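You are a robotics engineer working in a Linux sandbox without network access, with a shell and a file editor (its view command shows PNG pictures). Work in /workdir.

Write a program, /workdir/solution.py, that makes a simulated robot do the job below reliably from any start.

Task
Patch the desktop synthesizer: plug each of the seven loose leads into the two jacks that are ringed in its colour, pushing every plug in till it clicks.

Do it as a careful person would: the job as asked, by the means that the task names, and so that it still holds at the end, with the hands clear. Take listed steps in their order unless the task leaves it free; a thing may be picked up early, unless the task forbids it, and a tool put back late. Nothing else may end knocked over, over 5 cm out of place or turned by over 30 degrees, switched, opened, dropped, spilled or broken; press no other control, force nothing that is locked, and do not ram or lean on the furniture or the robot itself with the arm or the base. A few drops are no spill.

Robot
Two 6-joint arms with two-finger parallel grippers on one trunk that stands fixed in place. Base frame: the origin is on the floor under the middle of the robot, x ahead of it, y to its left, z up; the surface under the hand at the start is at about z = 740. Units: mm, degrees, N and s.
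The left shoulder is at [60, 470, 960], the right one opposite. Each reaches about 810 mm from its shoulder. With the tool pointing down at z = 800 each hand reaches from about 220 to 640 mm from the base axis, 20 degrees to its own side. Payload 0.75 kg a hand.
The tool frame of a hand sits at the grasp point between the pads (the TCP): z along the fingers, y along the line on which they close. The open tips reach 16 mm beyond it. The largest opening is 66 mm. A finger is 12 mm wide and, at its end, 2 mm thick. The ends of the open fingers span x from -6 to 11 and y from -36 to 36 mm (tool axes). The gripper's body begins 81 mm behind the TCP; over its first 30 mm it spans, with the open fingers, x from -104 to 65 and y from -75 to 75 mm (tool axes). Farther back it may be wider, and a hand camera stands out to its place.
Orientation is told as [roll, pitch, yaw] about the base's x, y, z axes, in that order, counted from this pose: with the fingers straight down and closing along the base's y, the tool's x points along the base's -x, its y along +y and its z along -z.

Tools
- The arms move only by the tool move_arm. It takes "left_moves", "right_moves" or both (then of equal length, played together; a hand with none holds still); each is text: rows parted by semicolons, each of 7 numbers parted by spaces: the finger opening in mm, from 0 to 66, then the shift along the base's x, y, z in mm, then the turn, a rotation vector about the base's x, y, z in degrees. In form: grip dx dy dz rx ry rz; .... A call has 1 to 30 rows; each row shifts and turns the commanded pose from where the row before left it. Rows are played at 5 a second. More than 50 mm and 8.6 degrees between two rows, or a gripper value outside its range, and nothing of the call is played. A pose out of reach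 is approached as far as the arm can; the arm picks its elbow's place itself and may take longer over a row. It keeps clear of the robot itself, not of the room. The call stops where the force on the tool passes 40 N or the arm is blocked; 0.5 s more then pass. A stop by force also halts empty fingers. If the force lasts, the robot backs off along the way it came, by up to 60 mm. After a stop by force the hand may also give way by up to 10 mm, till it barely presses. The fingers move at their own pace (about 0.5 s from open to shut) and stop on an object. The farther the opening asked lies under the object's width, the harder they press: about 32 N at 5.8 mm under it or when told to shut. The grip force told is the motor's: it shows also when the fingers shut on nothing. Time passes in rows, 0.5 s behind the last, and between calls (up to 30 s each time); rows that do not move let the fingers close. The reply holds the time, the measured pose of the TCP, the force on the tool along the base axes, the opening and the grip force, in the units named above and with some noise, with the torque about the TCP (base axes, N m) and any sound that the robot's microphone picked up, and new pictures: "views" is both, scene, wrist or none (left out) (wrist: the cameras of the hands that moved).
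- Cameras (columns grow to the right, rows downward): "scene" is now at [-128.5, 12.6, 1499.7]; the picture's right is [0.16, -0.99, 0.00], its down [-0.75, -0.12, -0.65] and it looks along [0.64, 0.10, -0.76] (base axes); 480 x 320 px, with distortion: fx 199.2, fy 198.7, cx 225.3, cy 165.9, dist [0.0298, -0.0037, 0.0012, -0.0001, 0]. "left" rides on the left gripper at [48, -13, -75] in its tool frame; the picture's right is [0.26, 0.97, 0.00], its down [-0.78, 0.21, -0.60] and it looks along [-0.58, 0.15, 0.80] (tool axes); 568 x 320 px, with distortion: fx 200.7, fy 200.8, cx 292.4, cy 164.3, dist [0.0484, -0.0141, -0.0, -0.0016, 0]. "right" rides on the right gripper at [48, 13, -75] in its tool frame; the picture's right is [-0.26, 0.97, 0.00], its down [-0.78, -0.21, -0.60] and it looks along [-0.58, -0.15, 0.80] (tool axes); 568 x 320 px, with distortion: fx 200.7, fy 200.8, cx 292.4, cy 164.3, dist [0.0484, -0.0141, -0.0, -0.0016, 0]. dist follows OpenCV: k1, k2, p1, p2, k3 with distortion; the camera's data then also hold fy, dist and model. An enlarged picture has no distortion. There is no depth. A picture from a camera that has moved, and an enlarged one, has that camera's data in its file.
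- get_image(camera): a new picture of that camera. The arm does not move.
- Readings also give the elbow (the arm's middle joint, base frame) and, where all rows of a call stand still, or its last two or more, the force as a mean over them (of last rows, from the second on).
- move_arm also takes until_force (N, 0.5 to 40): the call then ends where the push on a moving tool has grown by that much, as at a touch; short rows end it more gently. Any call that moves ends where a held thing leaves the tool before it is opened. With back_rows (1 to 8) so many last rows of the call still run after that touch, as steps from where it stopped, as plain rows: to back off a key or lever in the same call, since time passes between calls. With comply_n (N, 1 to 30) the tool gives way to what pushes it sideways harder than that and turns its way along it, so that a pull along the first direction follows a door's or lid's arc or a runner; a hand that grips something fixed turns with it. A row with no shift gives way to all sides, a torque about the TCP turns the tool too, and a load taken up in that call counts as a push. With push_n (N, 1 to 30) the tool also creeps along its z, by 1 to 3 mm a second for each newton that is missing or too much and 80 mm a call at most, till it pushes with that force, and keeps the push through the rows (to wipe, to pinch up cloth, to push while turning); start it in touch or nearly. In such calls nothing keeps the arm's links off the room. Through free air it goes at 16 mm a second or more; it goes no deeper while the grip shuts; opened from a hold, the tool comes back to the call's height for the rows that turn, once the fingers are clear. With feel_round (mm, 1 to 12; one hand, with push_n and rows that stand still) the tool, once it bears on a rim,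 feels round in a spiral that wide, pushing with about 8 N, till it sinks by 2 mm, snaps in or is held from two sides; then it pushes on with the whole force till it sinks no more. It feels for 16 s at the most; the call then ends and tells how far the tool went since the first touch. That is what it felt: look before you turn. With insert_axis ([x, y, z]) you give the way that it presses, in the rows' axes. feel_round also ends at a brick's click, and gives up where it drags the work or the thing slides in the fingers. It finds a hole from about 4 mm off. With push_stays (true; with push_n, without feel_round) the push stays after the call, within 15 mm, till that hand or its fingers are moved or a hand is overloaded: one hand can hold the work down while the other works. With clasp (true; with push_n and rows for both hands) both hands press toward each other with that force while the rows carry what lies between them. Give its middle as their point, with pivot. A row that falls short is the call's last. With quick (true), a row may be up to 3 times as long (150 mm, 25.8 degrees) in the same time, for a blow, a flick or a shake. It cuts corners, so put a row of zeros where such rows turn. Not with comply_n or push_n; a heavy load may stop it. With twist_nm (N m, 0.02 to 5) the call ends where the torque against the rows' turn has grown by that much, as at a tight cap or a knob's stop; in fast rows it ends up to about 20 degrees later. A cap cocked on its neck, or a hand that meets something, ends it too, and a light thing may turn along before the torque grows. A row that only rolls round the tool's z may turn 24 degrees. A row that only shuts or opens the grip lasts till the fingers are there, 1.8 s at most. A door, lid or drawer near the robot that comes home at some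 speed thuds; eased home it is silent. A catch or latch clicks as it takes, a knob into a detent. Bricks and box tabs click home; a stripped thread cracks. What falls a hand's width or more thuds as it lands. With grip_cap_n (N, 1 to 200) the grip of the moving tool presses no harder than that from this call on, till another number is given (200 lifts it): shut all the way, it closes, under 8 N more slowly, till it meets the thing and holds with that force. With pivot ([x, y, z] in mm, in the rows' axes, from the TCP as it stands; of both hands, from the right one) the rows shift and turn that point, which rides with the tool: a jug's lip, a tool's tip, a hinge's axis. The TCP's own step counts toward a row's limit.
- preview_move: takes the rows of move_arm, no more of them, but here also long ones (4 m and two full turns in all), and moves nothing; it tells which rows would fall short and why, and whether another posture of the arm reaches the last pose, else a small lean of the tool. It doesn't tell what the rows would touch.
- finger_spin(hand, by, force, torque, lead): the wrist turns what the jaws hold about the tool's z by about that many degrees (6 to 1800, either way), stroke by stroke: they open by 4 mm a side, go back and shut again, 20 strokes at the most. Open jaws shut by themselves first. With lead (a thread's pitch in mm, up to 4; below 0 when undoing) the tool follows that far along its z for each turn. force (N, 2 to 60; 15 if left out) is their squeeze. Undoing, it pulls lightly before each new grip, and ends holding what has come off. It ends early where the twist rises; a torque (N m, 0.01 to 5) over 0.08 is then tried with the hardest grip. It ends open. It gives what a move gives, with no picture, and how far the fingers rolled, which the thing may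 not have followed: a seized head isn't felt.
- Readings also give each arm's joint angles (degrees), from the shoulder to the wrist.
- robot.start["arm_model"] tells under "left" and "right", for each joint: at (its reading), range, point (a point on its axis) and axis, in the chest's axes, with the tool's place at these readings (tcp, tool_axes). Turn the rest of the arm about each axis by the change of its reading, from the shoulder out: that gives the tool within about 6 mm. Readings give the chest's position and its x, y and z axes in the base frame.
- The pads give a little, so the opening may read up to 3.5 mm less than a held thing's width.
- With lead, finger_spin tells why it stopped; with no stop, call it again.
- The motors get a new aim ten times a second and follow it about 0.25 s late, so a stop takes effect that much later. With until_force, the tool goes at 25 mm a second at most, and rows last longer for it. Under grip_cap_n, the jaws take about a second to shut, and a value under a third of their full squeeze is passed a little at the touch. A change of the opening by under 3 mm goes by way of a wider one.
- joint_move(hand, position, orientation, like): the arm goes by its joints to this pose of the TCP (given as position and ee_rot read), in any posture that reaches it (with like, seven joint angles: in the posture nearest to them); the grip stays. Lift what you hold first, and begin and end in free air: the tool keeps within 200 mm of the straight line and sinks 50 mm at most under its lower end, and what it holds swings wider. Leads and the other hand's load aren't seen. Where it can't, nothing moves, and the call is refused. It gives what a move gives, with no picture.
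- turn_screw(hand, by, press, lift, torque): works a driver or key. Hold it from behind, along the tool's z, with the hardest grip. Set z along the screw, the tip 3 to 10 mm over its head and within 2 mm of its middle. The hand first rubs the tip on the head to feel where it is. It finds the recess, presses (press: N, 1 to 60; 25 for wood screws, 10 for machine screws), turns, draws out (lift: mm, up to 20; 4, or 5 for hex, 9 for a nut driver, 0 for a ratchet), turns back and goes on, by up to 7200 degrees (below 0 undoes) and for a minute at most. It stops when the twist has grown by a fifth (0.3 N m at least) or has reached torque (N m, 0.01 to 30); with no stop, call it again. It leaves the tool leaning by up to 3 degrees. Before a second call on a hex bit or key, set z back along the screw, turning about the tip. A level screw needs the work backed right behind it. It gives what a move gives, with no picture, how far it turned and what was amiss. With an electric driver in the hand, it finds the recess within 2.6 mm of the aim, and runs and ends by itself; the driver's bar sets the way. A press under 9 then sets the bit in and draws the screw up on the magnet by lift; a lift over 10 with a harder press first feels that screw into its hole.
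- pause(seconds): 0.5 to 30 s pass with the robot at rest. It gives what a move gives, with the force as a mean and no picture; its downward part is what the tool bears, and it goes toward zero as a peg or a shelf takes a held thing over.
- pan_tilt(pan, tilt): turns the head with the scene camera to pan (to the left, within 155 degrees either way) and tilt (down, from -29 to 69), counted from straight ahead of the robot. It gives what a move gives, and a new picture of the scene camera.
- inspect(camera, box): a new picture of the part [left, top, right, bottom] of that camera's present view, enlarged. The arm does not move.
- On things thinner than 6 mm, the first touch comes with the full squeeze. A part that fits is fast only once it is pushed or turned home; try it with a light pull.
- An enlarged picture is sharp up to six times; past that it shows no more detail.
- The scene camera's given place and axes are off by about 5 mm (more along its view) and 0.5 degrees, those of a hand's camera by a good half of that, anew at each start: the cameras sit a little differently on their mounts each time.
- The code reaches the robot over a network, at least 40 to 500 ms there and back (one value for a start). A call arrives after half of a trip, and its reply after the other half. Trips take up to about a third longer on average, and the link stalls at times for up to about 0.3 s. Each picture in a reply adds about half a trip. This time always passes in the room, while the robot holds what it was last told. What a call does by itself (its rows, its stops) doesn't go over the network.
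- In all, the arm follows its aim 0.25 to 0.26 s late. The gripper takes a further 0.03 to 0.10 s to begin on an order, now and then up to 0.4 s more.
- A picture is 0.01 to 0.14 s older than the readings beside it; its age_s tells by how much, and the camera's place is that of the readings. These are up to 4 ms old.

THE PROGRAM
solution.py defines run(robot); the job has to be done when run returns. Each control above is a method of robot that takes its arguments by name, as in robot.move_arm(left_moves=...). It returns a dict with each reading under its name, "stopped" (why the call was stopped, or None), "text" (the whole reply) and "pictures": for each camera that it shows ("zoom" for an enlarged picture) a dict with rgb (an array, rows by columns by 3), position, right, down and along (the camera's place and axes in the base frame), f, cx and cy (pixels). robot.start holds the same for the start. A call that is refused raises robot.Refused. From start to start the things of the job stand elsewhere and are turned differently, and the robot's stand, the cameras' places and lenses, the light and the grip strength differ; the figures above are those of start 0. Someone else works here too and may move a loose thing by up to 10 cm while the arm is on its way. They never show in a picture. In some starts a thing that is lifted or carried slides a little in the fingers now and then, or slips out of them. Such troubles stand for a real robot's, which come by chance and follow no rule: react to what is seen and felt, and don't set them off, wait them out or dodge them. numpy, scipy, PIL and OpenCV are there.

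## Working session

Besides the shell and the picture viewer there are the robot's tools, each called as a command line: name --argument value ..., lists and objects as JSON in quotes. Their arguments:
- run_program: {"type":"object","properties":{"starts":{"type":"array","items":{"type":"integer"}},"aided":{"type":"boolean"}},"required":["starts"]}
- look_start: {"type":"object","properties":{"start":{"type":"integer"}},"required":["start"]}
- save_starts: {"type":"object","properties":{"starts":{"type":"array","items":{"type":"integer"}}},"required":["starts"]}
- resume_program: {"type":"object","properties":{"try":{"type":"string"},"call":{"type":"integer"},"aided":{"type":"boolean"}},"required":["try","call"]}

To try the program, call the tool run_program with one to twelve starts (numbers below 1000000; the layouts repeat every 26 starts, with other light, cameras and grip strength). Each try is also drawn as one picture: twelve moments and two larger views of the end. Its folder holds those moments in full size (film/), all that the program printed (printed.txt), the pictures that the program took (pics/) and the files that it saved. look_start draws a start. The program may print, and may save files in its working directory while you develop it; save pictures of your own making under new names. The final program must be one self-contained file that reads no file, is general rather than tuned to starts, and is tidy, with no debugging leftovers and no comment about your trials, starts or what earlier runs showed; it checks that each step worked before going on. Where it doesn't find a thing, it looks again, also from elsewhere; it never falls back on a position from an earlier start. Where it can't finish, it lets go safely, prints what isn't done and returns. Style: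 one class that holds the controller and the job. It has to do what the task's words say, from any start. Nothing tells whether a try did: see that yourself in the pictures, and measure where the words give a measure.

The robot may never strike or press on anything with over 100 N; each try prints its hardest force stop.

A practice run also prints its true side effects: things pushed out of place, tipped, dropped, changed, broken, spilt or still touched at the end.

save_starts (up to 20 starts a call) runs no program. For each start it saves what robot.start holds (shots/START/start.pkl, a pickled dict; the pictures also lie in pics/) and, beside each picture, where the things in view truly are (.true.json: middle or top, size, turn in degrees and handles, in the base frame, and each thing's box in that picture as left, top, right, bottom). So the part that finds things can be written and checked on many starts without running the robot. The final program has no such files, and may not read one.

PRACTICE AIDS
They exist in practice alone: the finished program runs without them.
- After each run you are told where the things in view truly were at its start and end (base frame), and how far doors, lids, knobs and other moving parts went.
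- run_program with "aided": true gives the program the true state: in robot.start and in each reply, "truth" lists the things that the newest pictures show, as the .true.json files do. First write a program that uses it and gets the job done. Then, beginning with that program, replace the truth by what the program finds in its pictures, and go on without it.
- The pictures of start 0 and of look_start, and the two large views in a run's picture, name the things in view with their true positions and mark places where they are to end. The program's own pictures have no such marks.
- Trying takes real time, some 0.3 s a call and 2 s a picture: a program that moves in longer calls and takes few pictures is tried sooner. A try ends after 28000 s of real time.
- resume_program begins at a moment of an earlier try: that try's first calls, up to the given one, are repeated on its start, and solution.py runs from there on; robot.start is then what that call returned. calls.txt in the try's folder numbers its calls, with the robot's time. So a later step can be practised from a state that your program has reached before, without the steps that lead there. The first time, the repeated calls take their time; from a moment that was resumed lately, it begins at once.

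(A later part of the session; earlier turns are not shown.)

```bash
cd /workdir && sed -n 1,330p src/d_job.py
```

```text
class Patcher:
    """Drives the two arms and plugs the leads into the synthesizer."""

    def __init__(self, robot):
        self.robot = robot
        self.state, self.poses = {}, {}
        self.take(robot.start)
        self.scene, self.lens = None, robot.start['pictures']
        self.aim = dict(self.poses)
        self.side = {hand: np.zeros(6) for hand in HANDS}
        self.gap = dict.fromkeys(HANDS, 66.)
        self.eye, self.cast = {}, {}
        self.sightings = {hand: np.c_[0.02 * np.eye(3), np.zeros(3)] for hand in HANDS}
        for hand in HANDS:
            if hand not in self.lens: continue  #D
            picture, (p, R) = self.lens[hand], self.poses[hand]
            self.eye[hand] = R.T @ camera_axes(picture), (picture['position'] - p) @ R
        self.panel, self.rings, self.palette, self.edge = None, {}, {}, WORKSPACE[0, 0]
        self.seated, self.last_seen, self.ground = set(), {}, None
        self.busy, self.held = [], None

    # Moving.

    def take(self, reply):
        self.state.update(reply)
        for hand in HANDS:
            if hand + '_position' in reply:
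                R = Rotation.from_euler('xyz', reply[hand + '_ee_rot'], degrees=True).as_matrix()
                self.poses[hand] = np.array(reply[hand + '_position'], float), R @ TOOL_DOWN
        return reply

    def call(self, tool, **arguments):
        return self.take(getattr(self.robot, tool)(**arguments))

    def joints(self, hand):
        return inverse(hand, *self.poses[hand])

    def neutral(self, hand):
        """The command under which the hand stays where it is without pushing."""
        q = self.joints(hand)
        return forward(hand, q + sag(q))

    def command(self, hand, poses, gap=None, **options):
        """Plays commanded poses as rows."""
        self.gap[hand] = self.gap[hand] if gap is None else gap
        rows = []
        for p, R in poses:
            shift, spin = p - self.aim[hand][0], rotvec(R @ self.aim[hand][1].T)
            count = int(max(norm(shift) / 49.9, norm(spin) / 8.55)) + 1
            rows += [' '.join(f'{value:.4f}' for value in (self.gap[hand], *shift / count, *spin / count))] * count
            self.aim[hand] = p, R
        for k in range(0, len(rows), 30):
            reply = self.call('move_arm', **{hand + '_moves': '; '.join(rows[k:k + 30])}, **options)
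            if reply['stopped']:
                self.aim[hand] = self.neutral(hand)
                if 'feel_round' not in options:
                    raise Trouble(reply['stopped'])
        return reply

    def follow(self, hand, path, gap=None, speed=45., still=0, trim=0.):
        """Follows a joint path, making up for the joints' sag and friction."""
        poses, last = [], path[0]
        for q in paced(hand, path, speed):
            moving = abs(q - last) > 0.03
            self.side[hand], last = np.where(moving, np.sign(q - last), self.side[hand]), np.where(moving, q, last)
            poses.append(forward(hand, q + sag(q) + self.side[hand] * FRICTION + trim))
        reply = self.command(hand, poses + poses[-1:] * still, gap)
        say('    miss', self.poses[hand][0] - forward(hand, path[-1])[0], self.joints(hand))  #D
        return reply

    def trim(self, hand):
        """By how much more than foreseen the joints trail their command; true while the hand is free."""
        q = self.joints(hand)
        return np.clip(wrap(inverse(hand, *self.aim[hand]) - q - sag(q) - self.side[hand] * FRICTION), -TRIM, TRIM)

    def line(self, hand, p, R=None, **options):
        """Moves the tool straight to a pose."""
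        start, axes = self.poses[hand]
        t = np.linspace(0, 1, 25)[:, None]
        spin = np.zeros(3) if R is None else rotvec(R @ axes.T)
        path = inverse(hand, start + (p - start) * t, rotmat(spin * t) @ axes)
        return self.follow(hand, np.unwrap(path, period=360, axis=0), **options)

    def press(self, hand, p, R, force, trim, rows=5):
        """Eases the tool to a pose while a force builds up at the held plug's tip."""
        q = inverse(hand, p, R)
        places, axes = forward(hand, q + np.vstack([np.zeros(6), 0.01 * np.eye(6)]))
        tips = places + axes @ (self.held[1] + TIP * self.held[0][:, 0])
        torques = np.degrees(tips[1:] - tips[0]) / 10 @ force
        self.side[hand] = np.where(abs(torques) > STIFFNESS * np.radians(FRICTION) / 2, np.sign(torques), self.side[hand])
        goal = q + sag(q) + self.side[hand] * FRICTION + trim + np.degrees(torques / STIFFNESS)
        path = np.linspace(inverse(hand, *self.aim[hand]), goal, rows + 1)[1:]
        return self.command(hand, zip(*forward(hand, path)))

    def carry(self, hand, stations, wrist, **options):
        """Takes the held plug's middle through stations while the wrist turns; each station has its share of that turn."""
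        (p, R), now = self.poses[hand], self.joints(hand)[3:]
        knots = np.array([[*p + R @ self.held[1], 0]] + [[*point, share] for point, share in stations])
        dense = np.vstack([np.linspace(a, b, 20) for a, b in zip(knots, knots[1:])])
        self.follow(hand, steer(hand, self.held[1], dense[:, :3], now + (wrist - now) * dense[:, 3:]), **options)

    def swing(self, hand, p, R):
        """Goes by the joints to a pose in free air."""
        q = inverse(hand, p, R)
        try:
            reply = self.call('joint_move', hand=hand, position=p.tolist(), like=np.insert(q * JOINT_SIGNS[hand], 2, 0).tolist(),
                              orientation=Rotation.from_matrix(R @ TOOL_DOWN).as_euler('xyz', degrees=True).tolist())
        except self.robot.Refused:
            now, t = self.joints(hand), np.linspace(0, 1, 40)[:, None]
            start = self.poses[hand][0]
            say('REFUSED')  #D
            return self.follow(hand, steer(hand, np.zeros(3), start + (p - start) * t, now[3:] + (q - now)[3:] * t))
        self.aim[hand] = self.neutral(hand) if reply['stopped'] else (p, R)
        if reply['stopped']:
            raise Trouble(reply['stopped'])

    def park(self, hand):
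        self.swing(hand, np.array([360., SHOULDER[hand][1], 1040.]), tool_axes(0., 10., 0.))

    def grip(self, hand, gap):
        self.command(hand, [self.neutral(hand)] * 2, gap)

    def withdraw(self):
        """The hands at work let go, back out along the fingers, rise and park."""
        self.held = None
        while self.busy:
            hand = self.busy[0]
            if self.gap[hand] < 17:
                self.grip(hand, 17.)
            (p, R), wrist = self.poses[hand], self.joints(hand)[3:]
            if p[2] < 890:
                back = p + unit(UP - R[:, 2]) * 60
                path = np.vstack([np.linspace(p, back, 10), np.linspace(back, [*back[:2], 980.], 10)])
                self.follow(hand, steer(hand, np.zeros(3), path, np.tile(wrist, (20, 1))), speed=35.)
            self.park(hand)
            self.busy.pop(0)

    # Seeing.

    def zoom(self, hand, points):
        """An enlarged picture of these points from a hand's camera."""
        (p, R), (axes, eye) = self.poses[hand], self.eye[hand]
        lens = self.lens[hand]
        size, uv = np.array(lens['rgb'].shape[1::-1]), pixels(lens, ((points - p) @ R - eye) @ axes)
        half = size * np.clip((np.ptp(uv, axis=0) / size).max(), 0.2, 0.98) / 2
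        centre = np.clip((uv.min(0) + uv.max(0)) / 2, half, size - half)
        box = np.r_[centre - half, centre + half].astype(int).tolist()
        picture = dict(self.call('inspect', camera=hand, box=box)['pictures']['zoom'])
        R = camera_axes(picture) @ axes.T
        self.poses[hand] = picture['position'] - R @ eye, R
        return picture

    def mount(self, hand):
        """How far the hand's camera sits from its given place, in tool axes."""
        return np.linalg.solve(self.sightings[hand][:, :3], self.sightings[hand][:, 3])

    def sight_fingers(self, hand, picture):
        """Learns about the camera's mount from where the open fingertips show."""
        p, R = self.poses[hand]
        for finger in finger_points(self.gap[hand]):
            ray = sight_finger(picture, p + finger[:12] @ R.T)
            if ray is not None:
                across = np.eye(3) - np.outer(ray @ R, ray @ R)
                self.sightings[hand] += np.c_[across, across @ (finger[2] - (picture['position'] - p) @ R)]

    def placed(self, hand, picture):
        return {**picture, 'position': picture['position'] + self.poses[hand][1] @ self.mount(hand)}

    def fingers(self, hand, sections):
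        """Corners of the fingers' outer sections, the finger on the camera's side first."""
        p, R = self.poses[hand]
        points = finger_points(self.state[hand + '_finger_gap'])[:, :4 * sections]
        return p + points[::-1 if self.eye[hand][1][1] > 0 else 1] @ R.T

    def colours(self, hand):
        return {name: colour * self.cast[hand] for name, colour in self.palette.items()}

    def survey(self, low, high):
        """Enlarged pictures from the head that cover a part of the table."""
        uv = project(self.scene, np.array([[x, y, TABLE] for x in (low[0], high[0]) for y in (low[1], high[1])]))
        size, tile = np.array(self.scene['rgb'].shape[1::-1]), np.array([96, 64])
        first, last = np.clip(uv.min(0), 0, size - tile), np.clip(uv.max(0) - tile, 0, size - tile)
        counts = np.ceil(np.maximum(last - first, 0) / (tile - 3)).astype(int) + 1
        corners = itertools.product(*(np.linspace(a, b, n) if n > 1 else [(a + b) / 2] for a, b, n in zip(first, last, counts)))
        return [self.scene] + [self.robot.inspect(camera='scene', box=np.r_[corner, corner + tile].astype(int).tolist())
                               ['pictures']['zoom'] for corner in corners]

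    def jack(self, index, panel=None):
        axes, origin = panel or self.panel
        return origin + JACKS[index] @ axes.T

    def front_zone(self):
        return np.maximum(self.panel[1][:2] - [260, 310], WORKSPACE[0]), self.panel[1][:2] + [50, 310]

    def read_panel(self):
        """Finds the synthesizer and the colours of its rings; tells whether each colour has two."""
        self.panel, score = find_grid([self.scene])
        pictures = self.survey(*self.front_zone())
        self.panel, score = find_grid(pictures)
        colours = np.median(plan_view(pictures, self.jack(slice(None))[:, None] + circle(8.5, 24)), 1)
        hues, saturations, values = hsv(colours / colours[colours.min(1).argmax()])
        self.rings = {jack: 'white' if saturations[jack] < 0.25 else min(HUES, key=lambda name: abs(wrap(hues[jack] - HUES[name])))
                      for jack in range(len(JACKS)) if values[jack] > 0.4}
        self.palette = {name: colours[self.jacks_of(name)].mean(0) for name in set(self.rings.values())}
        x, y = self.panel[1][:2]
        self.palette['table'] = np.median(plan_view(pictures, plan_grid((x - 125, y - 300), (x - 75, y + 300), 4., TABLE)), (0, 1))
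        for hand in HANDS:
            self.cast[hand] = table_colour(self.lens[hand]['rgb'], self.palette['table']) / self.palette['table']
        self.read_ground(pictures)
        self.edge = self.ground[0][np.argmax(cv2.blur(self.ground[1], (1, 9)).mean(1) > 0.6), 0, 0]
        say('panel', self.panel[1], bearing(self.panel[0][:, 0]), score, 'edge', self.edge, self.rings)  #D
        return all(len(self.jacks_of(name)) == 2 for name in [*HUES, 'white'])

    def read_ground(self, pictures):
        """Maps where the table in front of the synthesizer is bare."""
        P = plan_grid(*self.front_zone(), 2., TABLE)
        view = plan_view(pictures, P)
        wood = table_colour(view, self.palette['table'])
        likeness = np.degrees(np.arccos(np.clip(unit(view) @ unit(wood), -1, 1)))
        self.ground = P, (ramp(likeness, 6, 4) * ramp(norm(view) / norm(wood), 0.55, 0.7)).astype(np.float32)

    def jacks_of(self, name):
        return [jack for jack, ring in self.rings.items() if ring == name]

    def open_jacks(self, name):
        return [jack for jack in self.jacks_of(name) if jack not in self.seated]

    def loose_plugs(self, pictures, low, high, names):
        """For each lead, its plugs that lie on this part of the table."""
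        P = plan_grid(low, high, 1., TABLE + PLUG_RADIUS)
        view, found = plan_view(pictures, P), {}
        for name in names:
            candidates = find_plugs(lead_map(view, self.palette, name), P)
            say('  seen', name, [(round(s, 2), m.round(), round(yaw)) for s, m, yaw in candidates])  #D
            found[name] = [Plug(middle, yaw) for score, middle, yaw in candidates if score > 0.5][:len(self.open_jacks(name))]
        return found

    def find_lead(self, name):
        """The lead's loose plugs: looked for where they were last seen, then on the whole table."""
        zones = [self.front_zone(), WORKSPACE]
        pictures = self.survey(*zones[0])
        self.read_ground(pictures)
        draw_plan(pictures, *zones[0])  #D
        if name in self.last_seen:
            around = np.clip(self.last_seen.pop(name)[:2] + [[-95, -150], [95, 150]], *WORKSPACE)
            zones[0] = around
        for k, zone in enumerate(zones):
            if k or not np.array_equal(zone, self.front_zone()):
                pictures = pictures + self.survey(*zone)[1:]
            plugs = self.loose_plugs(pictures, *zone, [name])[name]
            if len(plugs) == len(self.open_jacks(name)):
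                break
        return plugs

    def spot_plug(self, hand, name, plug, reach):
        """The lying plug as the hand's camera sees it, within reach of where it is expected."""
        p, R = self.poses[hand]
        picture = self.zoom(hand, np.vstack([plug.middle + circle(reach + 32, 8), p + finger_points(self.gap[hand] + 28)[:, 2] @ R.T]))
        note('spot', picture=picture, hand=hand, name=name, plug=tuple(plug), reach=reach, pose=(p, R), gap=self.gap[hand], mount=self.mount(hand), palette=self.colours(hand))  #D
        self.sight_fingers(hand, picture)
        picture = self.placed(hand, picture)
        self.cast[hand] = table_colour(picture['rgb'], self.colours(hand)['table']) / self.palette['table']
        maps = lead_map(picture['rgb'], self.colours(hand), name)
        if reach > 10:
            P = plan_grid(plug.middle - reach - 45, plug.middle + reach + 45, 1., plug.middle[2])
            found = [Plug(middle, yaw) for _, middle, yaw in find_plugs(sample(maps, project(picture, P)), P)
                     if norm(middle - plug.middle) < reach and abs(wrap(yaw - plug.yaw)) < 30]
            if not found:
                draw(picture, plug.middle, lying(plug.yaw))  #D
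                raise Trouble('the plug is not where it was seen')
            plug = min(found, key=lambda other: norm(other.middle - plug.middle))
        view = picture, maps[..., 0], finger_mask(picture, self.fingers(hand, 4))
        axes, middle, (agreement,) = fit_plug([view], lying(plug.yaw), plug.middle, (6, 6, 8, 12, 5))
        say('   spot', middle, bearing(axes[:, 0]), 'pitch', -np.degrees(axes[2, 0]), 'agree', agreement, 'mount', self.mount(hand))  #D
        draw(picture, middle, axes)  #D
        if agreement < 0.35:
            raise Trouble('the plug does not show clearly')
        return Plug(middle, bearing(axes[:, 0]))

    def spot_held(self, hand, name, pictures, spread):
        """Corrects where the plug sits between the fingers, by pictures from either hand."""
        p, R = self.poses[hand]
        views = [(picture, lead_map(picture['rgb'], self.colours(eye), name)[..., 0],
                  finger_mask(picture, self.fingers(hand, 3)[:1] if eye == hand else self.fingers(hand, 5)))
                 for eye, picture in pictures.items()]
        note('held', **{['picture', 'side'][k]: picture for k, picture in enumerate(pictures.values())}, hand=hand, name=name, pose=(p, R), held=self.held, spread=spread, gap=self.state[hand + '_finger_gap'], palettes=[self.colours(eye) for eye in pictures])  #D
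        axes, middle, agreement = fit_plug(views, R @ self.held[0], p + R @ self.held[1], spread)
        say('   held', ((middle - p) @ R - self.held[1]) @ self.held[0], rotvec(self.held[0].T @ R.T @ axes), 'agree', (agreement * 100).round(), 'now', (middle - p) @ R, 'angle', np.degrees(np.arccos(axes[:, 0] @ R[:, 2])))  #D
        for picture in pictures.values():  #D
            draw(picture, middle, axes)  #D
        if agreement.min() > 0.35:
            self.held = R.T @ axes, (middle - p) @ R
        return agreement.min() > 0.35

    def spot_panel(self, hand, jack, panel, spread):
        """The panel's pose as the hand's camera sees it, and the picture, which also shows what is over the jack."""
        pivot = self.jack(jack, panel)
        picture = self.zoom(hand, np.vstack([pivot + circle(45 + 2.5 * spread[0], 8), pivot + UP * (62 + spread[0])]))
        picture = self.placed(hand, picture)
        note('panel', picture=picture, hand=hand, jack=jack, panel=panel, spread=spread, palette=self.colours(hand), seated=set(self.seated), rings=self.rings)  #D
        maps = ring_maps(picture['rgb'], self.colours(hand))
        spread = np.repeat(spread, 3)
        panel = seek_rings(picture, maps, self.rings, panel, pivot, spread)
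        panel, count = fit_rings(picture, maps, self.rings, panel, pivot, spread)
        say('   panel', hand, self.jack(jack, panel) - pivot, rotvec(panel[0] @ self.panel[0].T), 'count', count)  #D
        draw_rings(picture, panel)  #D
        if count < 40:
            raise Trouble('the rings do not show clearly')
        return panel, picture

    # Planning.

    def obstacles(self, plug=None):
        """Boxes to keep clear of; what stands farther out than a plug is taken to be tall."""
        boxes = [(*self.panel, (-49, -155, -PANEL_HEIGHT), (79, 155, 0)), (*self.panel, (52, -140, 0), (72, 140, 20)),
                 (np.eye(3), 0, (-500, -900, 0), (STAND_FRONT, 900, STAND_TOP))]
        boxes += [(*self.panel, JACKS[jack] - [5.5, 5.5, 0], JACKS[jack] + [5.5, 5.5, FRONT - TAIL]) for jack in self.seated]
        if plug and abs(plug.middle[1] - self.panel[1][1]) > 170:
            near = max(plug.middle[0] + 55, self.panel[1][0] + 20)
            boxes.append((np.eye(3), 0, (near, plug.middle[1] - 250, 0), (1200, plug.middle[1] + 250, TABLE + 190)))
        return boxes

    def grasp_costs(self, hand, middles, yaws, boxes, grasps=GRASPS):
        """Costs of having the fingers round lying plugs (rows) with each grasp (columns)."""
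        tilt, roll, lean = grasps.T
        p, R = tool_pose(holding(tilt, roll), middles[:, None], lying(yaws[:, None], lean))
        return pose_cost(hand, p, R, 24., boxes) + 0.15 * (lean != 0)
```

```bash
cd /workdir && sed -n 330,600p src/d_job.py; cat src/z_dev.py; cat mk.py; cat tools/lib.py; cat tools/t_held.py; cat dev/e_slant.py
```

```text
    def pick_costs(self, hand, plug):
        R = tool_axes(0., *GRASPS.T)
        sight = (R @ unit(grip_point(R) - self.eye[hand][1])[..., None])[..., 0]
        costs = self.grasp_costs(hand, plug.middle[None], np.array([plug.yaw]), self.obstacles(plug))[0]
        return costs + ramp(np.degrees(np.arccos(-sight[:, 2])), 25, 60) ** 2 * 3

    def jack_costs(self, hand, held, jack):
        """Costs of seating a plug in this jack, for each azimuth of the fingers on the panel."""
        p, R = tool_pose(held, self.jack(jack) + UP * FRONT, self.panel[0] @ standing(AZIMUTHS))
        q = inverse(hand, p, R)
        lever = np.cross(R[:, :, 2], UP)[:, None] @ (turn(2, q[:, 0]) @ turn(1, q[:, 1] + q[:, 2]))[:, :, 2:]
        return pose_cost(hand, p, R, 14., self.obstacles()) + 2 * lever.ravel() ** 2

    def vantage(self, hand, jack, azimuth):
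        """A pose from which the hand's camera sees a jack across the azimuth of the other hand's fingers."""
        across, tilt = np.array(list(itertools.product(np.arange(70, 131, 10), np.arange(25, 61, 5))), float).T
        azimuths = azimuth - across * np.sign(SHOULDER[hand][1])
        R = self.panel[0] @ tool_axes(azimuths, tilt, 0.)
        eye = self.eye[hand][1]
        p = self.jack(jack) + UP * 30 - R @ (eye + 250 * unit([25, 0, 16] - eye))
        costs = pose_cost(hand, p, R, 66., self.obstacles()) + ((across - 110) / 25) ** 2 + ((tilt - 45) / 15) ** 2
        k = (costs + ramp(abs(azimuths), 70, 130) ** 2 * 3).argmin()
        say('   vantage', across[k], tilt[k], costs[k])  #D
        return p[k], R[k]

    def plan_plugging(self, name, plugs):
        """The best way to plug in one of these plugs from where it lies: cost, hand, plug, grasp, jack."""
        best = (np.inf,)
        for hand, jack in itertools.product(HANDS, self.open_jacks(name)):
            seating = {tilt: self.jack_costs(hand, holding(tilt, 180.), jack).min() for tilt in set(GRASPS[PLUGGING, 0])}
            for plug in plugs:
                slack = [norm((other.middle - self.jack(jack))[:2]) for other in plugs if other is not plug]
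                picking = self.pick_costs(hand, plug)
                for k in np.flatnonzero(PLUGGING & (picking < 3) & (max(slack, default=0) < SLACK)):
                    cost = seating[GRASPS[k, 0]] + picking[k] + 0.5 * (JACKS[jack, 0] > 0) + abs(GRASPS[k, 0] - 40) / 30
                    best = min(best, (cost, hand, plug, GRASPS[k], jack), key=lambda plan: plan[0])
        return best

    def spot_costs(self, name, middles, yaws):
        """Costs of laying a plug at these places, to be plugged in from there."""
        P, bare = self.ground
        footprint = middles[:, None] + patch(np.arange(-24, 31, 6), np.arange(-15, 16, 5)) @ np.swapaxes(turn(2, yaws), 1, 2)
        clutter = 1 - sample(bare, (footprint - P[0, 0])[..., 1::-1] / 2).mean(1)
        distance = norm(middles[:, None, :2] - self.jack(self.jacks_of(name))[:, :2]).min(1)
        costs = 4 * clutter + (np.maximum(distance - 120, 0) / 50) ** 2 + (np.maximum(self.edge + 45 - middles[:, 0], 0) / 20) ** 2
        plain = GRASPS[PLUGGING & (GRASPS[:, 0] == 40)]
        return costs + np.min([self.grasp_costs(hand, middles, yaws, self.obstacles()[:3], plain).min(1) for hand in HANDS], 0)

    def plan_laying(self, name, plugs):
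        """The best way to lay the lead before the synthesizer: cost, hand, plug, grasp, place, and where its mate is to land."""
        axes, origin = self.panel
        u, v, turns = np.array(list(itertools.product(np.arange(-75., -150, -12), np.arange(-240., 241, 30),
                                                      (-110, -90, -70, 70, 90, 110)))).T
        middles = origin + np.c_[u, v, np.full(len(u), PLUG_RADIUS - PANEL_HEIGHT)] @ axes.T
        yaws = turns + bearing(axes[:, 0])
        costs = self.spot_costs(name, middles, yaws)
        landings = [None] * len(costs)
        if len(self.open_jacks(name)) == 2:
            span = (v[:, None] - v) * np.sign(turns)[:, None]
            pairs = np.where((turns == -90 * np.sign(turns)[:, None]) & (span >= 300) & (span <= 330),
                             costs + (330 - span) / 200 + ((u[:, None] - u) / 40) ** 2, np.inf)
            costs, landings = costs + pairs.min(1), middles[pairs.argmin(1)]
        else:
            mate = self.jack([jack for jack in self.jacks_of(name) if jack in self.seated][0])
            costs += (np.maximum(norm((middles + TAIL * heading(yaws) - mate)[:, :2]) - 150, 0) / 30) ** 2
            costs += 1 - (heading(yaws) * unit(middles - mate)).sum(1)
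        chosen, best = np.argsort(costs)[:80], (np.inf,)
        for hand in HANDS:
            picking = np.array([self.pick_costs(hand, plug) for plug in plugs])
            if np.isfinite(picking).any():
                laying = self.grasp_costs(hand, middles[chosen], yaws[chosen], self.obstacles()[:3])
                totals = picking[:, None] + laying + costs[chosen, None]
                i, j, k = np.unravel_index(totals.argmin(), totals.shape)
                plan = totals[i, j, k], hand, plugs[i], GRASPS[k], Plug(middles[chosen[j]], yaws[chosen[j]]), landings[chosen[j]]
                best = min(best, plan, key=lambda plan: plan[0])
        return best

    # The job.

    def pick(self, hand, name, plug, grasp):
        """Takes a lying plug, coming down along the camera's line of sight. Gives the table's height as the arm reads it."""
        self.busy = [hand]
        held = holding(*grasp[:2])
        seen = plug  #D
        for distance, gap, reach in ((65, 44., 36.), (20, 26., 6.), (-2, 19., None)):
            p, R = tool_pose(held, plug.middle, lying(plug.yaw, grasp[2]))
            sight = R @ unit(grip_point(R) - self.eye[hand][1] - self.mount(hand))
            if distance > 50:
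                high = np.r_[(p - sight * 110)[:2], 1000.]
                self.swing(hand, *forward(hand, steer(hand, np.zeros(3), high, inverse(hand, p - sight * 110, R)[3:])))
            self.line(hand, p - sight * distance, R, gap=gap, speed=45. if distance > 50 else 15.)
            if reach:
                plug = self.spot_plug(hand, name, plug, reach)
        say('   offset', plug.middle - seen.middle, 'touch', self.poses[hand][0] - p, self.state[hand + '_ft_force'])  #D
        p, R = self.neutral(hand)
        self.command(hand, [(p - UP * 2, R)] * 3, 0.)
        say('   gap', self.state[hand + '_finger_gap'])  #D
        self.held = held
        self.check_hold(hand)
        p, R = self.poses[hand]
        self.spot_held(hand, name, {hand: self.placed(hand, self.zoom(hand, p + R @ held[1] + circle(32, 8)))}, (5, 2, 5, 8, 2))
        return (p + R @ held[1])[2] - PLUG_RADIUS

    def check_hold(self, hand):
        if not 7.5 < self.state[hand + '_finger_gap'] < 13:
            self.held = None
            raise Trouble('the fingers do not hold the plug')

    def lay(self, hand, place, lean, landing, table):
        """Lays the held plug down; a loose mate is first lifted clear and let down at the landing."""
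        p, R = self.poses[hand]
        start, goal = p + R @ self.held[1], np.r_[place.middle[:2], table + PLUG_RADIUS]
        p, R = tool_pose(self.held, goal, lying(place.yaw, lean))
        wrist = inverse(hand, p + UP * 40, R)[3:]
        if landing is None:
            level = max(start[2], goal[2]) + 75
            self.carry(hand, [(np.r_[start[:2], level], 0), (np.r_[goal[:2], level], 1)], wrist, speed=35.)
        else:
            top = TABLE + LEAD_HANG + 100
            over = np.r_[(landing - heading(place.yaw) * 15)[:2], top]
            self.carry(hand, [(np.r_[start[:2], top], 0)], wrist)
            self.carry(hand, [(over, 1)], wrist, speed=30., still=3)
            self.check_hold(hand)
            peek('over')  #D
            self.carry(hand, [(over - UP * 105, 0), (goal + UP * 40, 0)], wrist, speed=25.)
        self.check_hold(hand)
        self.line(hand, p - UP * 2, R, speed=15.)

    def tip(self, hand, jack, panel):
        """The held plug's tip from the jack, in the panel's axes."""
        p, R = self.poses[hand]
        return (p + R @ (self.held[1] + TIP * self.held[0][:, 0]) - self.jack(jack, panel)) @ panel[0]

    def slant(self, hand, panel):
        """The held plug's angle from the jacks' axis."""
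        return np.degrees(np.arccos(-self.poses[hand][1] @ self.held[0][:, 0] @ panel[0][:, 2]))

    def plug_in(self, hand, name, jack):
        """Stands the held plug over the jack, watched by both hands' cameras, and pushes it in till it clicks."""
        def hover(height, back=0.):
            offset = panels[hand][0] @ (UP * (height + TIP) - heading(azimuth) * back)
            return tool_pose(self.held, self.jack(jack, panels[hand]) + offset, panels[hand][0] @ standing(azimuth))

        def measure():
            pictures = {}
            for eye in (watcher, hand):
                panels[eye], pictures[eye] = self.spot_panel(eye, jack, panels[eye], (2.5, 0.8))
            pictures[watcher] = reframed(pictures[watcher], panels[watcher], panels[hand])
            return self.spot_held(hand, name, pictures, (4, 2, 5, 12, 2))

        def tip():
            return self.tip(hand, jack, panels[hand])

        watcher = HANDS[hand == 'left']
        panels = dict.fromkeys(HANDS, self.panel)
        azimuth = AZIMUTHS[self.jack_costs(hand, self.held, jack).argmin()]
        (p, R), (now, axes) = hover(45, 50), self.poses[hand]
        start, goal = now + axes @ self.held[1], p + R @ self.held[1]
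        lifted = start + (goal - start) * [0.15, 0.15, 1]
        self.carry(hand, [(start + UP * 30, 0), (lifted, 0.1), (goal, 1)], inverse(hand, p, R)[3:], speed=35.)
        self.check_hold(hand)
        panels[hand] = self.spot_panel(hand, jack, self.panel, (10., 2.5))[0]
        self.line(hand, *hover(38), speed=25.)
        self.busy.append(watcher)
        self.swing(watcher, *self.vantage(watcher, jack, azimuth))
        panels[watcher] = self.spot_panel(watcher, jack, self.panel, (16., 2.5))[0]
        trim = self.trim(hand)
        for height in (16, *[4] * 8):
            self.line(hand, *hover(height), speed=12., trim=trim)
            self.check_hold(hand)
            seen, trim = measure(), self.trim(hand)
            say('   tip', tip(), 'slant', self.slant(hand, panels[hand]), 'azimuth', azimuth, 'trim', trim)  #D
            if not seen or height > 10 or norm(tip()[:2]) > 3 or self.slant(hand, panels[hand]) > 3:
                azimuth = AZIMUTHS[(self.jack_costs(hand, self.held, jack) + abs(AZIMUTHS - azimuth) / 20).argmin()]
                continue
            for _ in range(3):
                if norm(tip()[:2]) > 0.9:
                    self.line(hand, *hover(2.5), trim=trim)
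                    trim = self.trim(hand)
                    say('   fine', tip())  #D
            self.line(hand, *hover(-7), speed=4., trim=trim)
            say('   probe', tip(), self.state[hand + '_ft_force'])  #D
            if tip()[2] < -4.5:
                for depth in (22, 28, 34):
                    reply = self.line(hand, *hover(-depth), speed=5., trim=trim)
                    say('   push', tip(), self.slant(hand, panels[hand]), self.state[hand + '_ft_force'])  #D
                    if 'snap' in str(reply.get('heard')):
                        self.seated.add(jack)
                        return
                    if tip()[2] > -8:
                        break
            measure()  #D
            say('   end', tip(), self.slant(hand, panels[hand]))  #D
        raise Trouble('the plug has not clicked in')

    def advance(self, name):
        """Does the next step for a lead: plugs in one end, or lays the lead where that can be done."""
        plugs = self.find_lead(name)
        if not plugs:
            raise Trouble('no loose plug is to be seen')
        cost, *steps = self.plan_plugging(name, plugs) if len(plugs) == len(self.open_jacks(name)) else (np.inf,)
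        say(' plugging', cost, steps)  #D
        if np.isfinite(cost):
            hand, plug, grasp, jack = steps
            self.pick(hand, name, plug, grasp)
            self.plug_in(hand, name, jack)
        else:
            cost, *steps = self.plan_laying(name, plugs)
            say(' laying', cost, steps)  #D
            if not np.isfinite(cost):
                raise Trouble('no hand can take its plug')
            hand, plug, grasp, place, landing = steps
            self.lay(hand, place, grasp[2], landing, self.pick(hand, name, plug, grasp))
        self.withdraw()

    def order(self):
        """The leads in the order of work: what lies before the synthesizer, then from the front row to the back."""
        found = self.loose_plugs(self.survey(*WORKSPACE), *WORKSPACE, [*HUES, 'white'])
        self.last_seen = {name: np.mean([plug.middle for plug in plugs], 0) for name, plugs in found.items() if plugs}
        aside = {name: abs(self.last_seen.get(name, self.panel[1])[1] - self.panel[1][1]) > 150 for name in found}
        return sorted(found, key=lambda name: (aside[name], JACKS[self.jacks_of(name), 0].sum(), JACKS[self.jacks_of(name), 1].sum()))

    def run(self):
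        for hand in HANDS:
            self.park(hand)
        self.scene = self.call('pan_tilt', pan=0, tilt=52)['pictures']['scene']
        if not restore(self):  #D
            self.read_panel()
            self.names = self.order()
        for name in self.names[:LIMIT]:
            for _ in range(6):
                if not self.open_jacks(name):
                    break
                keep(self, name)  #D
                try:
                    self.advance(name)
                except Trouble as trouble:
                    print(f'{name} lead: {trouble}')
                    self.withdraw()
        keep(self, 'end')  #D
        draw_plan(self.survey(*self.front_zone()), *self.front_zone())  #D


def run(robot):
    robot = Counted(robot)  #D
    Patcher(robot).run()
    finish()  #D


import sys, pickle, base64, time
np.set_printoptions(precision=1, suppress=True, linewidth=220, legacy='1.25')
DEV = {'calls': 0, 'n': 0, 'ims': {}}
class Counted:
    def __init__(s, robot):
        s._r = robot; DEV['robot'] = s; DEV['out'] = sys.stdout; sys.stdout = open('out.txt', 'w', buffering=1); DEV['calls'] = BASE; DEV['time'] = 0; DEV['t0'] = time.time()
    def __getattr__(s, k):
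        v = getattr(s._r, k)
        if k in ('start', 'Refused'): return v
        def f(**a):
            DEV['calls'] += 1; r = v(**a); DEV['time'] = r.get('time', DEV['time'])
            if r.get('heard'): say('   heard', r['heard'], k)
            for p in (r.get('pictures') or {}).values(): p['call'] = DEV['calls']
            return r
        return f
def say(*a): print(f"{DEV['calls']:4d}", *[round(float(x), 2) if isinstance(x, (float, np.floating)) else x for x in a])
def note(kind, **k):
    for key in ('picture', 'side'):
        if key in k: k[key] = dict(k[key]); k[key]['rgb'] = cv2.imencode('.jpg', k[key]['rgb'], [cv2.IMWRITE_JPEG_QUALITY, 97, cv2.IMWRITE_JPEG_SAMPLING_FACTOR, cv2.IMWRITE_JPEG_SAMPLING_FACTOR_444])[1]
    pickle.dump((kind, DEV['calls'], k), open('notes.pkl', 'ab'))
def dots(picture, P, colour):
    im = DEV['ims'].setdefault(picture['call'], picture['rgb'][:, :, ::-1].copy())
    for old in list(DEV['ims'])[:-4]: del DEV['ims'][old]
    for u, v in project(picture, P):
        if abs(u) + abs(v) < 9000: cv2.circle(im, (int(u * 4), int(v * 4)), 4, colour, -1, cv2.LINE_AA, 2)
    cv2.imwrite(f"v{picture['call']:04d}.jpg", im)
def draw(picture, middle, axes):
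    dots(picture, np.vstack([plug_rim(picture['position'], middle[None], axes[None, :, 0], np.zeros(1), 0)[0][0], middle + TIP * axes[:, 0]]), (255, 255, 0))
def draw_rings(picture, panel):
    dots(picture, (JACKS[:, None] + circle(RING, 8)).reshape(-1, 3) @ panel[0].T + panel[1], (255, 0, 255))
def draw_plan(pictures, low, high):
    cv2.imwrite(f"s{DEV['calls']:04d}.jpg", plan_view(pictures, plan_grid(low, high + 90 * np.array([1, 0]), 1., TABLE + 5))[::-1, ::-1, ::-1].astype(np.uint8))
def peek(tag):
    if PEEK: cv2.imwrite(f"p{DEV['calls'] + 1:04d}.jpg", DEV['robot'].inspect(camera='scene', box=[120, 20, 360, 180])['pictures']['zoom']['rgb'][:, :, ::-1]); say('  peek', tag)
KEYS = ('panel', 'rings', 'palette', 'edge', 'seated', 'last_seen', 'sightings', 'cast', 'names', 'eye', 'lens')
def keep(job, name):
    say(f"== {name} t={DEV['time']} real={time.time() - DEV['t0']:.0f} seated={sorted(job.seated)}")
    pickle.dump({**{k: getattr(job, k) for k in KEYS}, 'lens': {h: {**job.lens[h], 'rgb': np.zeros((320, 568, 0))} for h in HANDS}}, open(f"state{DEV['calls']:04d}.pkl", 'wb'))
def restore(job):
    if RESUME: job.__dict__.update(pickle.loads(base64.b64decode(RESUME)))
    return bool(RESUME)
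def finish():
    lines = open('out.txt').read().split('\n'); sys.stdout = DEV['out']
    print('\n'.join([l[:110] for l in lines if l and not l[:4].strip().isdigit()] + [l for l in lines if '== end' in l]))
#!/usr/bin/env python3
"""mk.py [final] [limit=N] [peek=1] [resume=runs/xxx:call]"""
import sys,base64,re
a=dict(x.split('=') if '=' in x else (x,1) for x in sys.argv[1:])
src=''.join(open(f'/workdir/src/{f}.py').read() for f in ('a_math','b_kin','c_see','d_job'))
if 'final' in a:
    src=''.join(l for l in src.splitlines(True) if not l.rstrip().endswith('#D'))
else:
    res,base='',0
    if 'resume' in a:
        d,c=a['resume'].split(':'); base=int(c); res=base64.b64encode(open(f'{d}/state{base:04d}.pkl','rb').read()).decode()
    src+=open('/workdir/src/z_dev.py').read()+f"LIMIT={a.get('limit',7)}\nPEEK={a.get('peek',0)}\nBASE={base}\nRESUME={res!r}\n"
open('/workdir/solution.py','w').write(src); compile(src,'solution.py','exec')
import sys,pickle,glob,time,json
for f in ('a_math','b_kin','c_see'): exec(open(f'/workdir/src/{f}.py').read())
np.set_printoptions(precision=2,suppress=True,linewidth=200)
def load(path):
    path=path.replace('.png','').replace('.json','')
    c=json.load(open(path+'.json')); c={k:(np.array(v) if isinstance(v,list) else v) for k,v in c.items()}
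    c['rgb']=cv2.imread(path+'.png')[:,:,::-1].copy(); return c
def pose_of(r,h): return np.array(r[h+'_position'],float), Rotation.from_euler('xyz',r[h+'_ee_rot'],degrees=True).as_matrix()@TOOL_DOWN
def tile(ims,n):
    h=max(i.shape[0] for i in ims); w=max(i.shape[1] for i in ims)
    ims=[np.pad(i,((0,h-i.shape[0]),(0,w-i.shape[1]),(0,0))) for i in ims]; ims+=[ims[0]*0]*(-len(ims)%n)
    return np.vstack([np.hstack(ims[i:i+n]) for i in range(0,len(ims),n)])
def notes(run):
    out=[]; f=open(f'/workdir/runs/{run}/notes.pkl','rb')
    while True:
        try: kind,call,k=pickle.load(f)
        except EOFError: return out
        for key in ('picture','side'):
            if key in k: k[key]['rgb']=cv2.imdecode(k[key]['rgb'],1)
        out.append((kind,call,k))
exec(open('/workdir/tools/lib.py').read())
ims=[]
for run in sys.argv[1:]:
  for kind,call,k in notes(run):
    if kind=='held' and 'side' not in k:
        p,R=k['pose']; c=k['picture']; u,v=project(c,p+R@k['held'][1]).astype(int)
        im=c['rgb'][:,max(u-85,0):u+85,::-1].copy(); im=(255*(im/255.)**0.75).astype(np.uint8); cv2.putText(im,f"{run[9:]}:{call} {k['gap']}",(3,15),0,0.5,(0,255,255)); ims.append(im)
cv2.imwrite('tmp/a.png',tile(ims[:33],11))

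def _run(self):
    restore(self); hand,watcher,name,jack,azimuth='right','left','blue',3,25.
    panels=self.panels; self.gap={'right':0.,'left':66.}
    self.swing(hand,self.poses[hand][0]+UP*12,self.poses[hand][1])
    def hover(height,s=0,side=0,off=(0,0)):
        ax=panels[hand][0]@standing(azimuth)@turn(1,s)@turn(2,side)
        return tool_pose(self.held,self.jack(jack,panels[hand])+panels[hand][0]@np.r_[off,height]-ax[:,0]*TIP,ax)
    def measure():
        pictures={}
        for eye in (watcher,hand): panels[eye],pictures[eye]=self.spot_panel(eye,jack,panels[eye],(3.5,1.2))
        pictures[watcher]=reframed(pictures[watcher],panels[watcher],panels[hand])
        return self.spot_held(hand,name,pictures,(3,2,4,8,2))
    tip=lambda:self.tip(hand,jack,panels[hand])
    for s,side in TRIALS:
        print('trial',s,side)
        try:
            self.line(hand,*hover(12,s,side),speed=10.); trim=self.trim(hand)
            self.line(hand,*hover(6,s,side),speed=10.,trim=trim); measure(); trim=self.trim(hand)
            for _ in range(3):
                self.line(hand,*hover(2.5,s,side),trim=trim); trim=self.trim(hand); say('   fine',tip())
                if norm(tip()[:2])<0.9: break
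            self.line(hand,*hover(-3,s,side),speed=4.,trim=trim); say('   probe',tip(),self.state[hand+'_ft_force'])
            for f in (4,8,12,16,22):
                r=self.press(hand,*hover(max(tip()[2]-2,-14),s,side),-f*panels[hand][0][:,2],trim,rows=3)
                say('   push',f,tip(),self.slant(hand,panels[hand]),self.state[hand+'_ft_force'])
                if r.get('heard'): break
            self.spot_panel(hand,jack,panels[hand],(3.5,1.2))
            for f in (0,4,8,12,16,22):
                r=self.press(hand,*hover(min(tip()[2]+2,5),s,side),f*panels[hand][0][:,2],trim,rows=3)
                say('   pull',f,tip(),self.slant(hand,panels[hand]),self.state[hand+'_ft_force'])
                if tip()[2]>-4: break
        except Trouble as t: print(t)
    self.line(hand,*hover(8),speed=10.); measure()
Patcher.run=_run
def finish(): sys.stdout=DEV['out']
TRIALS=[(0,0),(4,0),(-4,0),(8,0),(-8,0)]
```

```bash
cd /workdir && ls runs | tail -30 && cat runs/023_start0/out.txt | head -120 && ls runs/023_start0 runs/023_start0/pics | head -80
```

```text
009_start0
010_start0
011_start0
012_start0
013_start0
013_start1
013_start2
014_start0
015_start0
015_start11
015_start14
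015_start18
015_start22
015_start3
015_start4
015_start5
015_start7
015_start9
016_start19
017_start2
017_start6
018_start0
019_start0
020_start0
021_start0
021_start3
021_start5
021_start7
022_start0
023_start0
trial 0 0
  35     miss [-0.8 -1.5 -7.4] [ 62.3  38.6  96.2 -98.7  20.6 119.6]
  36     miss [0.8 0.1 1.3] [  62.2   38.5   96.2 -101.1   20.8  122.3]
  37    panel left [0.1 0.2 0.2] [-1.9  0.2 -0. ] count 376
  38    panel right [-0.1  0.6  1.1] [0.3 2.2 1.7] count 268
  38    held [-0.2 -0.1  0.2] [-0.   0.7  0.2] agree [88. 71.] now [ 5.3 -0.4 17.7] angle 53.48
  39     miss [ 0.3 -0.1  3.4] [ 62.2  38.5  96.  -99.8  20.5 120.9]
  39    fine [ 0.4 -0.1  6. ]
  40     miss [-0.4  0.7  3. ] [  62.2   39.3   96.  -102.3   20.3  123.7]
  40    probe [-0.2  1.   0. ] [-2.9, -4.2, 4.7]
  41    push 4 [ 0.2 -1.8 -4.2] 0.56 [3.2, 5.0, 3.4]
  42    push 8 [-0.  -2.  -8.2] 0.93 [3.4, 4.7, 6.9]
  43    push 12 [ -0.5  -2.  -10.8] 1.2 [3.4, 0.4, 10.1]
  44    heard snap move_arm
  44    push 16 [ -1.   -1.8 -15.1] 1.49 [3.2, 0.0, 14.4]
  45    panel right [ 0.3  0.1 -0.6] [0.3 2.4 1.6] count 189
  46    pull 0 [ -0.8  -2.5 -15. ] 0.42 [-1.1, -5.3, 3.0]
  47    pull 4 [ -0.7  -2.5 -14.7] 0.4 [-2.4, -4.7, -5.1]
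  48    pull 8 [ -0.1  -2.3 -13.6] 0.56 [-2.9, -5.4, -10.0]
  49    pull 12 [  1.   -1.7 -12.2] 1.12 [-6.7, -5.3, -11.7]
  50    heard pop move_arm
  50    pull 16 [13.6 10.2 25.2] 4.57 [-1.4, 0.3, -3.5]
trial 4 0
  51     miss [-0.2 -0.5 -4.6] [  62.8   38.5   98.3 -111.7   23.5  133. ]
  52     miss [-1.2  0.7  1.7] [  62.9   38.6   98.8 -115.2   23.7  136.4]
  53    panel left [ 1.9  1.9 -0.2] [-2.   0.2 -0.9] count 398
  54    panel right [ 1.8  0.3 -2.4] [-0.4  2.4  0.6] count 227
  54    held [-0.   0.1  0. ] [ 0.  -3.6  0.3] agree [86. 80.] now [ 5.3 -0.5 17.7] angle 57.1
  55     miss [ 0.7 -1.4  2.6] [  63.5   40.3   98.9 -119.    28.1  141.5]
  55    fine [ 0.4 -1.6  5.1]
  56     miss [-0.7  0.3 -1.6] [  63.8   41.1   98.7 -120.    28.9  142.5]
  56    fine [-0.3  0.3  0.9]
  57     miss [0.6 0.3 2. ] [  63.6   41.3   98.6 -120.6   28.6  143.4]
  57    probe [ 0.5  0.4 -1. ] [-4.9, -6.9, 5.4]
  58    push 4 [ 0.6  0.5 -1.5] 4.08 [0.1, -0.1, 7.0]
  59    push 8 [ 0.7  0.1 -1.6] 4.08 [3.9, 3.9, 8.8]
  60    push 12 [ 0.5  0.  -1.9] 3.94 [2.6, 3.1, 15.2]
  61    push 16 [-0.1 -0.1 -2.1] 3.91 [3.6, 3.4, 19.9]
  62    push 22 [-1.5 -0.1 -2.6] 3.96 [0.2, -1.0, 25.4]
  63    panel right [ 0.9 -0.4 -1. ] [-0.4  2.6  0.5] count 150
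  64    pull 0 [-1.2 -0.9 -1.9] 3.83 [0.9, 2.6, 1.0]
trial -4 0
  65     miss [-1.1 -2.2 -5.5] [ 62.1  39.   94.3 -91.2  20.6 112.7]
  66     miss [1.2 1.5 3.8] [ 62.1  39.1  93.7 -92.3  20.5 114. ]
  67    panel left [-0.2 -0.2  0.2] [-2.   0.2 -0.9] count 348
  68    panel right [0.8 3.  3.5] [0.6 2.  0.9] count 317
  68    held [-0.3 -0.  -0.2] [ 0.   4.4 -0.2] agree [79. 70.] now [ 5.  -0.4 17.7] angle 52.71
  69     miss [ 0.2 -1.2  0.4] [ 61.4  39.3  91.7 -76.7  18.9  97.5]
  69    fine [ 0.2 -1.5  3. ]
  70     miss [ 0.5 -0.2  0. ] [ 61.4  39.4  91.6 -77.1  18.6  98.8]
  70    fine [ 0.4 -0.   2.6]
  71     miss [ 1.5 -0.1  1.4] [ 61.4  40.   91.4 -78.5  18.8 100.1]
  71    probe [ 1.5 -0.3 -1.5] [-2.7, -6.6, 6.2]
  72    push 4 [ 1.4 -0.1 -3.4] 3.9 [1.8, 2.5, 5.1]
  73    push 8 [ 0.9 -0.3 -6.5] 4.31 [3.6, -0.7, 6.9]
  74    push 12 [ 0.5 -0.4 -8.7] 4.43 [2.7, -1.3, 12.3]
  75    heard snap move_arm
  75    push 16 [ -0.4  -0.6 -13.2] 4.67 [5.4, 7.0, 14.1]
  76    panel right [1.3 1.5 1.1] [1.3 1.7 0.9] count 263
  77    pull 0 [ -0.3  -1.2 -13. ] 4.32 [-1.0, -1.2, 5.0]
  78    pull 4 [ -0.2  -1.1 -11.7] 4.17 [-2.6, -6.1, -2.7]
  79    pull 8 [  0.9  -0.1 -10.3] 3.88 [-4.5, -5.5, -5.5]
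  80    pull 12 [ 2.6  0.6 -8.5] 3.69 [-6.0, -5.1, -7.9]
  81    heard pop move_arm
  81    pull 16 [13.1 10.3 23. ] 0.93 [1.0, 0.0, -2.0]
trial 8 0
  82     miss [ 0.5  0.6 -0.4] [  63.6   39.3   99.1 -119.5   27.9  141.7]
  83     miss [-0.9  0.1  0.6] [  63.7   39.7   99.3 -120.4   27.9  142.7]
  84    panel left [ 2.6  2.7 -0.1] [-2.   0.2 -2. ] count 405
  85    panel right [ 2.3 -1.5 -4.3] [-0.7  2.5 -0.6] count 264
  85    held [-0.3  0.2 -0.3] [ 0.  -1.8  0.5] agree [81. 85.] now [ 4.6 -0.6 17.7] angle 54.56
  86     miss [-1.9 -0.7 -0.8] [  64.3   41.5   98.7 -120.    30.5  143.5]
  86    fine [-2.  -0.6  1.5]
  87     miss [ 1.2 -0.6 -0.5] [  64.1   41.8   98.3 -120.    30.7  143.5]
  87    fine [ 1.3 -0.9  2. ]
  88     miss [ 0.1  0.1 -1.2] [  64.    41.7   98.4 -120.2   30.1  144. ]
  88    fine [-0.   0.2  1.2]
  89     miss [-0.5  1.6  2.4] [  64.2   42.2   98.2 -120.7   30.7  144.3]
  89    probe [-0.3  1.7 -0.5] [-3.4, -6.7, 5.4]
  90    push 4 [ 0.   2.1 -0.8] 8.35 [2.2, 3.8, 7.0]
  91    push 8 [ 0.   1.9 -1.1] 8.3 [3.5, 2.0, 8.9]
  92    push 12 [-0.4  1.4 -1.4] 7.99 [2.9, 1.2, 14.7]
  93    push 16 [-1.9  0.6 -2.2] 7.63 [1.3, -3.1, 19.4]
  94    push 22 [-2.5  1.  -2.8] 7.54 [0.8, 0.2, 24.8]
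  95    panel right [ 0.5  1.  -0.5] [-0.5  2.6 -0.6] count 153
  96    pull 0 [-2.9  0.7 -2.1] 7.8 [-0.7, -0.1, 0.5]
trial -8 0
  97     miss [-0. -1. -3.] [ 61.1  39.9  88.  -59.5  21.5  81.6]
  98     miss [0.7 0.5 1.8] [ 61.   40.2  87.5 -58.2  21.3  80.5]
  99    panel left [-0.  -0.1 -0. ] [-2.   0.2 -1.9] count 339
 100    panel right [4.  7.3 8.5] [ 1.9  0.9 -0.3] count 321
 100    held [-0.5 -0.3 -0.3] [ 0.1  6.4 -1. ] agree [71. 62.] now [ 4.  -0.3 17.7] angle 48.16
 101     miss [-0.6 -0.2 -0.2] [ 60.4  40.9  83.4 -43.   23.8  64.8]
 101    fine [-0.5 -0.2  2.3]
 102     miss [ 1.4 -0.1  1.8] [ 60.3  41.5  83.3 -44.3  23.3  65.8]
 102    probe [ 1.8 -0.4 -1.1] [-4.6, -8.8, 4.8]
 103    push 4 [ 2.5 -0.9 -3.2] 7.83 [3.5, 5.9, 4.8]
 104    push 8 [ 2.  -1.2 -6.8] 8.02 [3.8, 3.8, 7.8]
 105    push 12 [ 2.  -1.  -7.1] 8.01 [4.5, 2.1, 14.0]
 106    push 16 [ 2.  -0.6 -7.3] 8.13 [3.9, 3.1, 15.9]
 107    push 22 [ 0.9 -1.2 -8.6] 8.67 [2.1, -1.0, 21.0]
 108    panel right [1.9 0.5 0.4] [ 2.3  0.5 -0.7] count 321
 109    pull 0 [ 0.8 -2.  -9.1] 8.15 [-5.0, -9.4, 5.7]
 110    pull 4 [ 0.9 -2.1 -8.5] 8.2 [-3.7, -8.4, -4.6]
 111    pull 8 [ 1.5 -1.7 -7.6] 7.92 [-3.3, -4.1, -10.0]
 112    pull 12 [ 2.7 -0.9 -5.5] 7.61 [-1.1, -0.1, -9.7]
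 113    pull 16 [14.3 12.5 27.4] 3.9 [0.6, 0.7, -5.1]
 114     miss [-0.2  1.  -5.4] [ 61.9  40.   89.7 -75.1  20.6  97.4]
 115    panel left [ 1.6  1.4 -0.1] [-2.   0.2 -2.6] count 332
 116    panel right [-0.6  0.5 -1.9] [ 1.3  1.5 -0.8] count 295
 116    held [-0.5  0.2 -0.4] [-0.  2.  1.] agree [76. 65.] now [ 3.4 -0.4 17.7] angle 46.22
runs/023_start0:
calls.txt
film
film.png
notes.pkl
out.txt
pics
printed.txt
solution.py
v0037.jpg
v0038.jpg
v0045.jpg
v0053.jpg
v0054.jpg
v0063.jpg
v0067.jpg
v0068.jpg
v0076.jpg
v0084.jpg
v0085.jpg
v0095.jpg
v0099.jpg
v0100.jpg
v0108.jpg
v0115.jpg
v0116.jpg

runs/023_start0/pics:
044_zoom.json
044_zoom.png
045_zoom.json
045_zoom.png
053_zoom.json
053_zoom.png
063_zoom.json
063_zoom.png
064_zoom.json
064_zoom.png
075_zoom.json
075_zoom.png
080_zoom.json
080_zoom.png
081_zoom.json
081_zoom.png
090_zoom.json
090_zoom.png
100_zoom.json
100_zoom.png
101_zoom.json
101_zoom.png
113_zoom.json
113_zoom.png
118_zoom.json
118_zoom.png
119_zoom.json
119_zoom.png
128_zoom.json
128_zoom.png
137_zoom.json
137_zoom.png
138_zoom.json
138_zoom.png
```

View /workdir/runs/023_start0/pics/075_zoom.png

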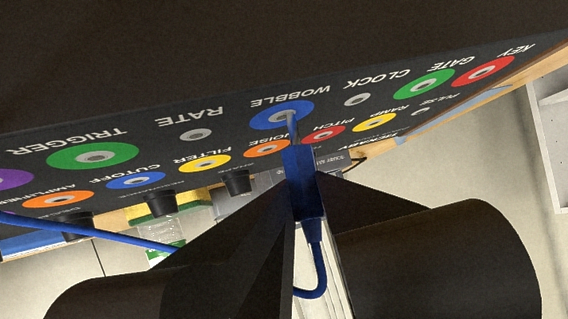

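```bash
cd /workdir && python3 - <<'E'
import cv2,glob
for f in sorted(glob.glob('runs/023_start0/pics/*.png')): print(f,cv2.imread(f).shape)
E
cat tools/cat.py; python3 tools/cat.py tmp/a.png 2 1.5 runs/023_start0/pics/{045,064,075,113}_zoom.png
```

```text
runs/023_start0/pics/044_zoom.png (319, 568, 3)
runs/023_start0/pics/045_zoom.png (319, 568, 3)
runs/023_start0/pics/053_zoom.png (319, 568, 3)
runs/023_start0/pics/063_zoom.png (319, 568, 3)
runs/023_start0/pics/064_zoom.png (319, 568, 3)
runs/023_start0/pics/075_zoom.png (319, 568, 3)
runs/023_start0/pics/080_zoom.png (319, 568, 3)
runs/023_start0/pics/081_zoom.png (319, 568, 3)
runs/023_start0/pics/090_zoom.png (319, 568, 3)
runs/023_start0/pics/100_zoom.png (319, 568, 3)
runs/023_start0/pics/101_zoom.png (319, 568, 3)
runs/023_start0/pics/113_zoom.png (319, 568, 3)
runs/023_start0/pics/118_zoom.png (319, 568, 3)
runs/023_start0/pics/119_zoom.png (319, 568, 3)
runs/023_start0/pics/128_zoom.png (319, 568, 3)
runs/023_start0/pics/137_zoom.png (319, 568, 3)
runs/023_start0/pics/138_zoom.png (319, 568, 3)
import sys, cv2, numpy as np
# usage: cat.py out ncols scale files...
out=sys.argv[1]; nc=int(sys.argv[2]); sc=float(sys.argv[3]); fs=sys.argv[4:]
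ims=[cv2.imread(f) for f in fs]
ims=[cv2.resize(i,None,fx=sc,fy=sc,interpolation=cv2.INTER_CUBIC if sc>1 else cv2.INTER_AREA) for i in ims]
H=max(i.shape[0] for i in ims); W=max(i.shape[1] for i in ims)
nr=(len(ims)+nc-1)//nc
M=np.zeros((nr*H,nc*W,3),np.uint8)
for k,i in enumerate(ims):
    i=i.copy(); cv2.putText(i,fs[k].split('/')[-1][:-4],(3,14),0,0.45,(0,255,255),1)
    M[(k//nc)*H:(k//nc)*H+i.shape[0],(k%nc)*W:(k%nc)*W+i.shape[1]]=i
cv2.imwrite(out,M)
```

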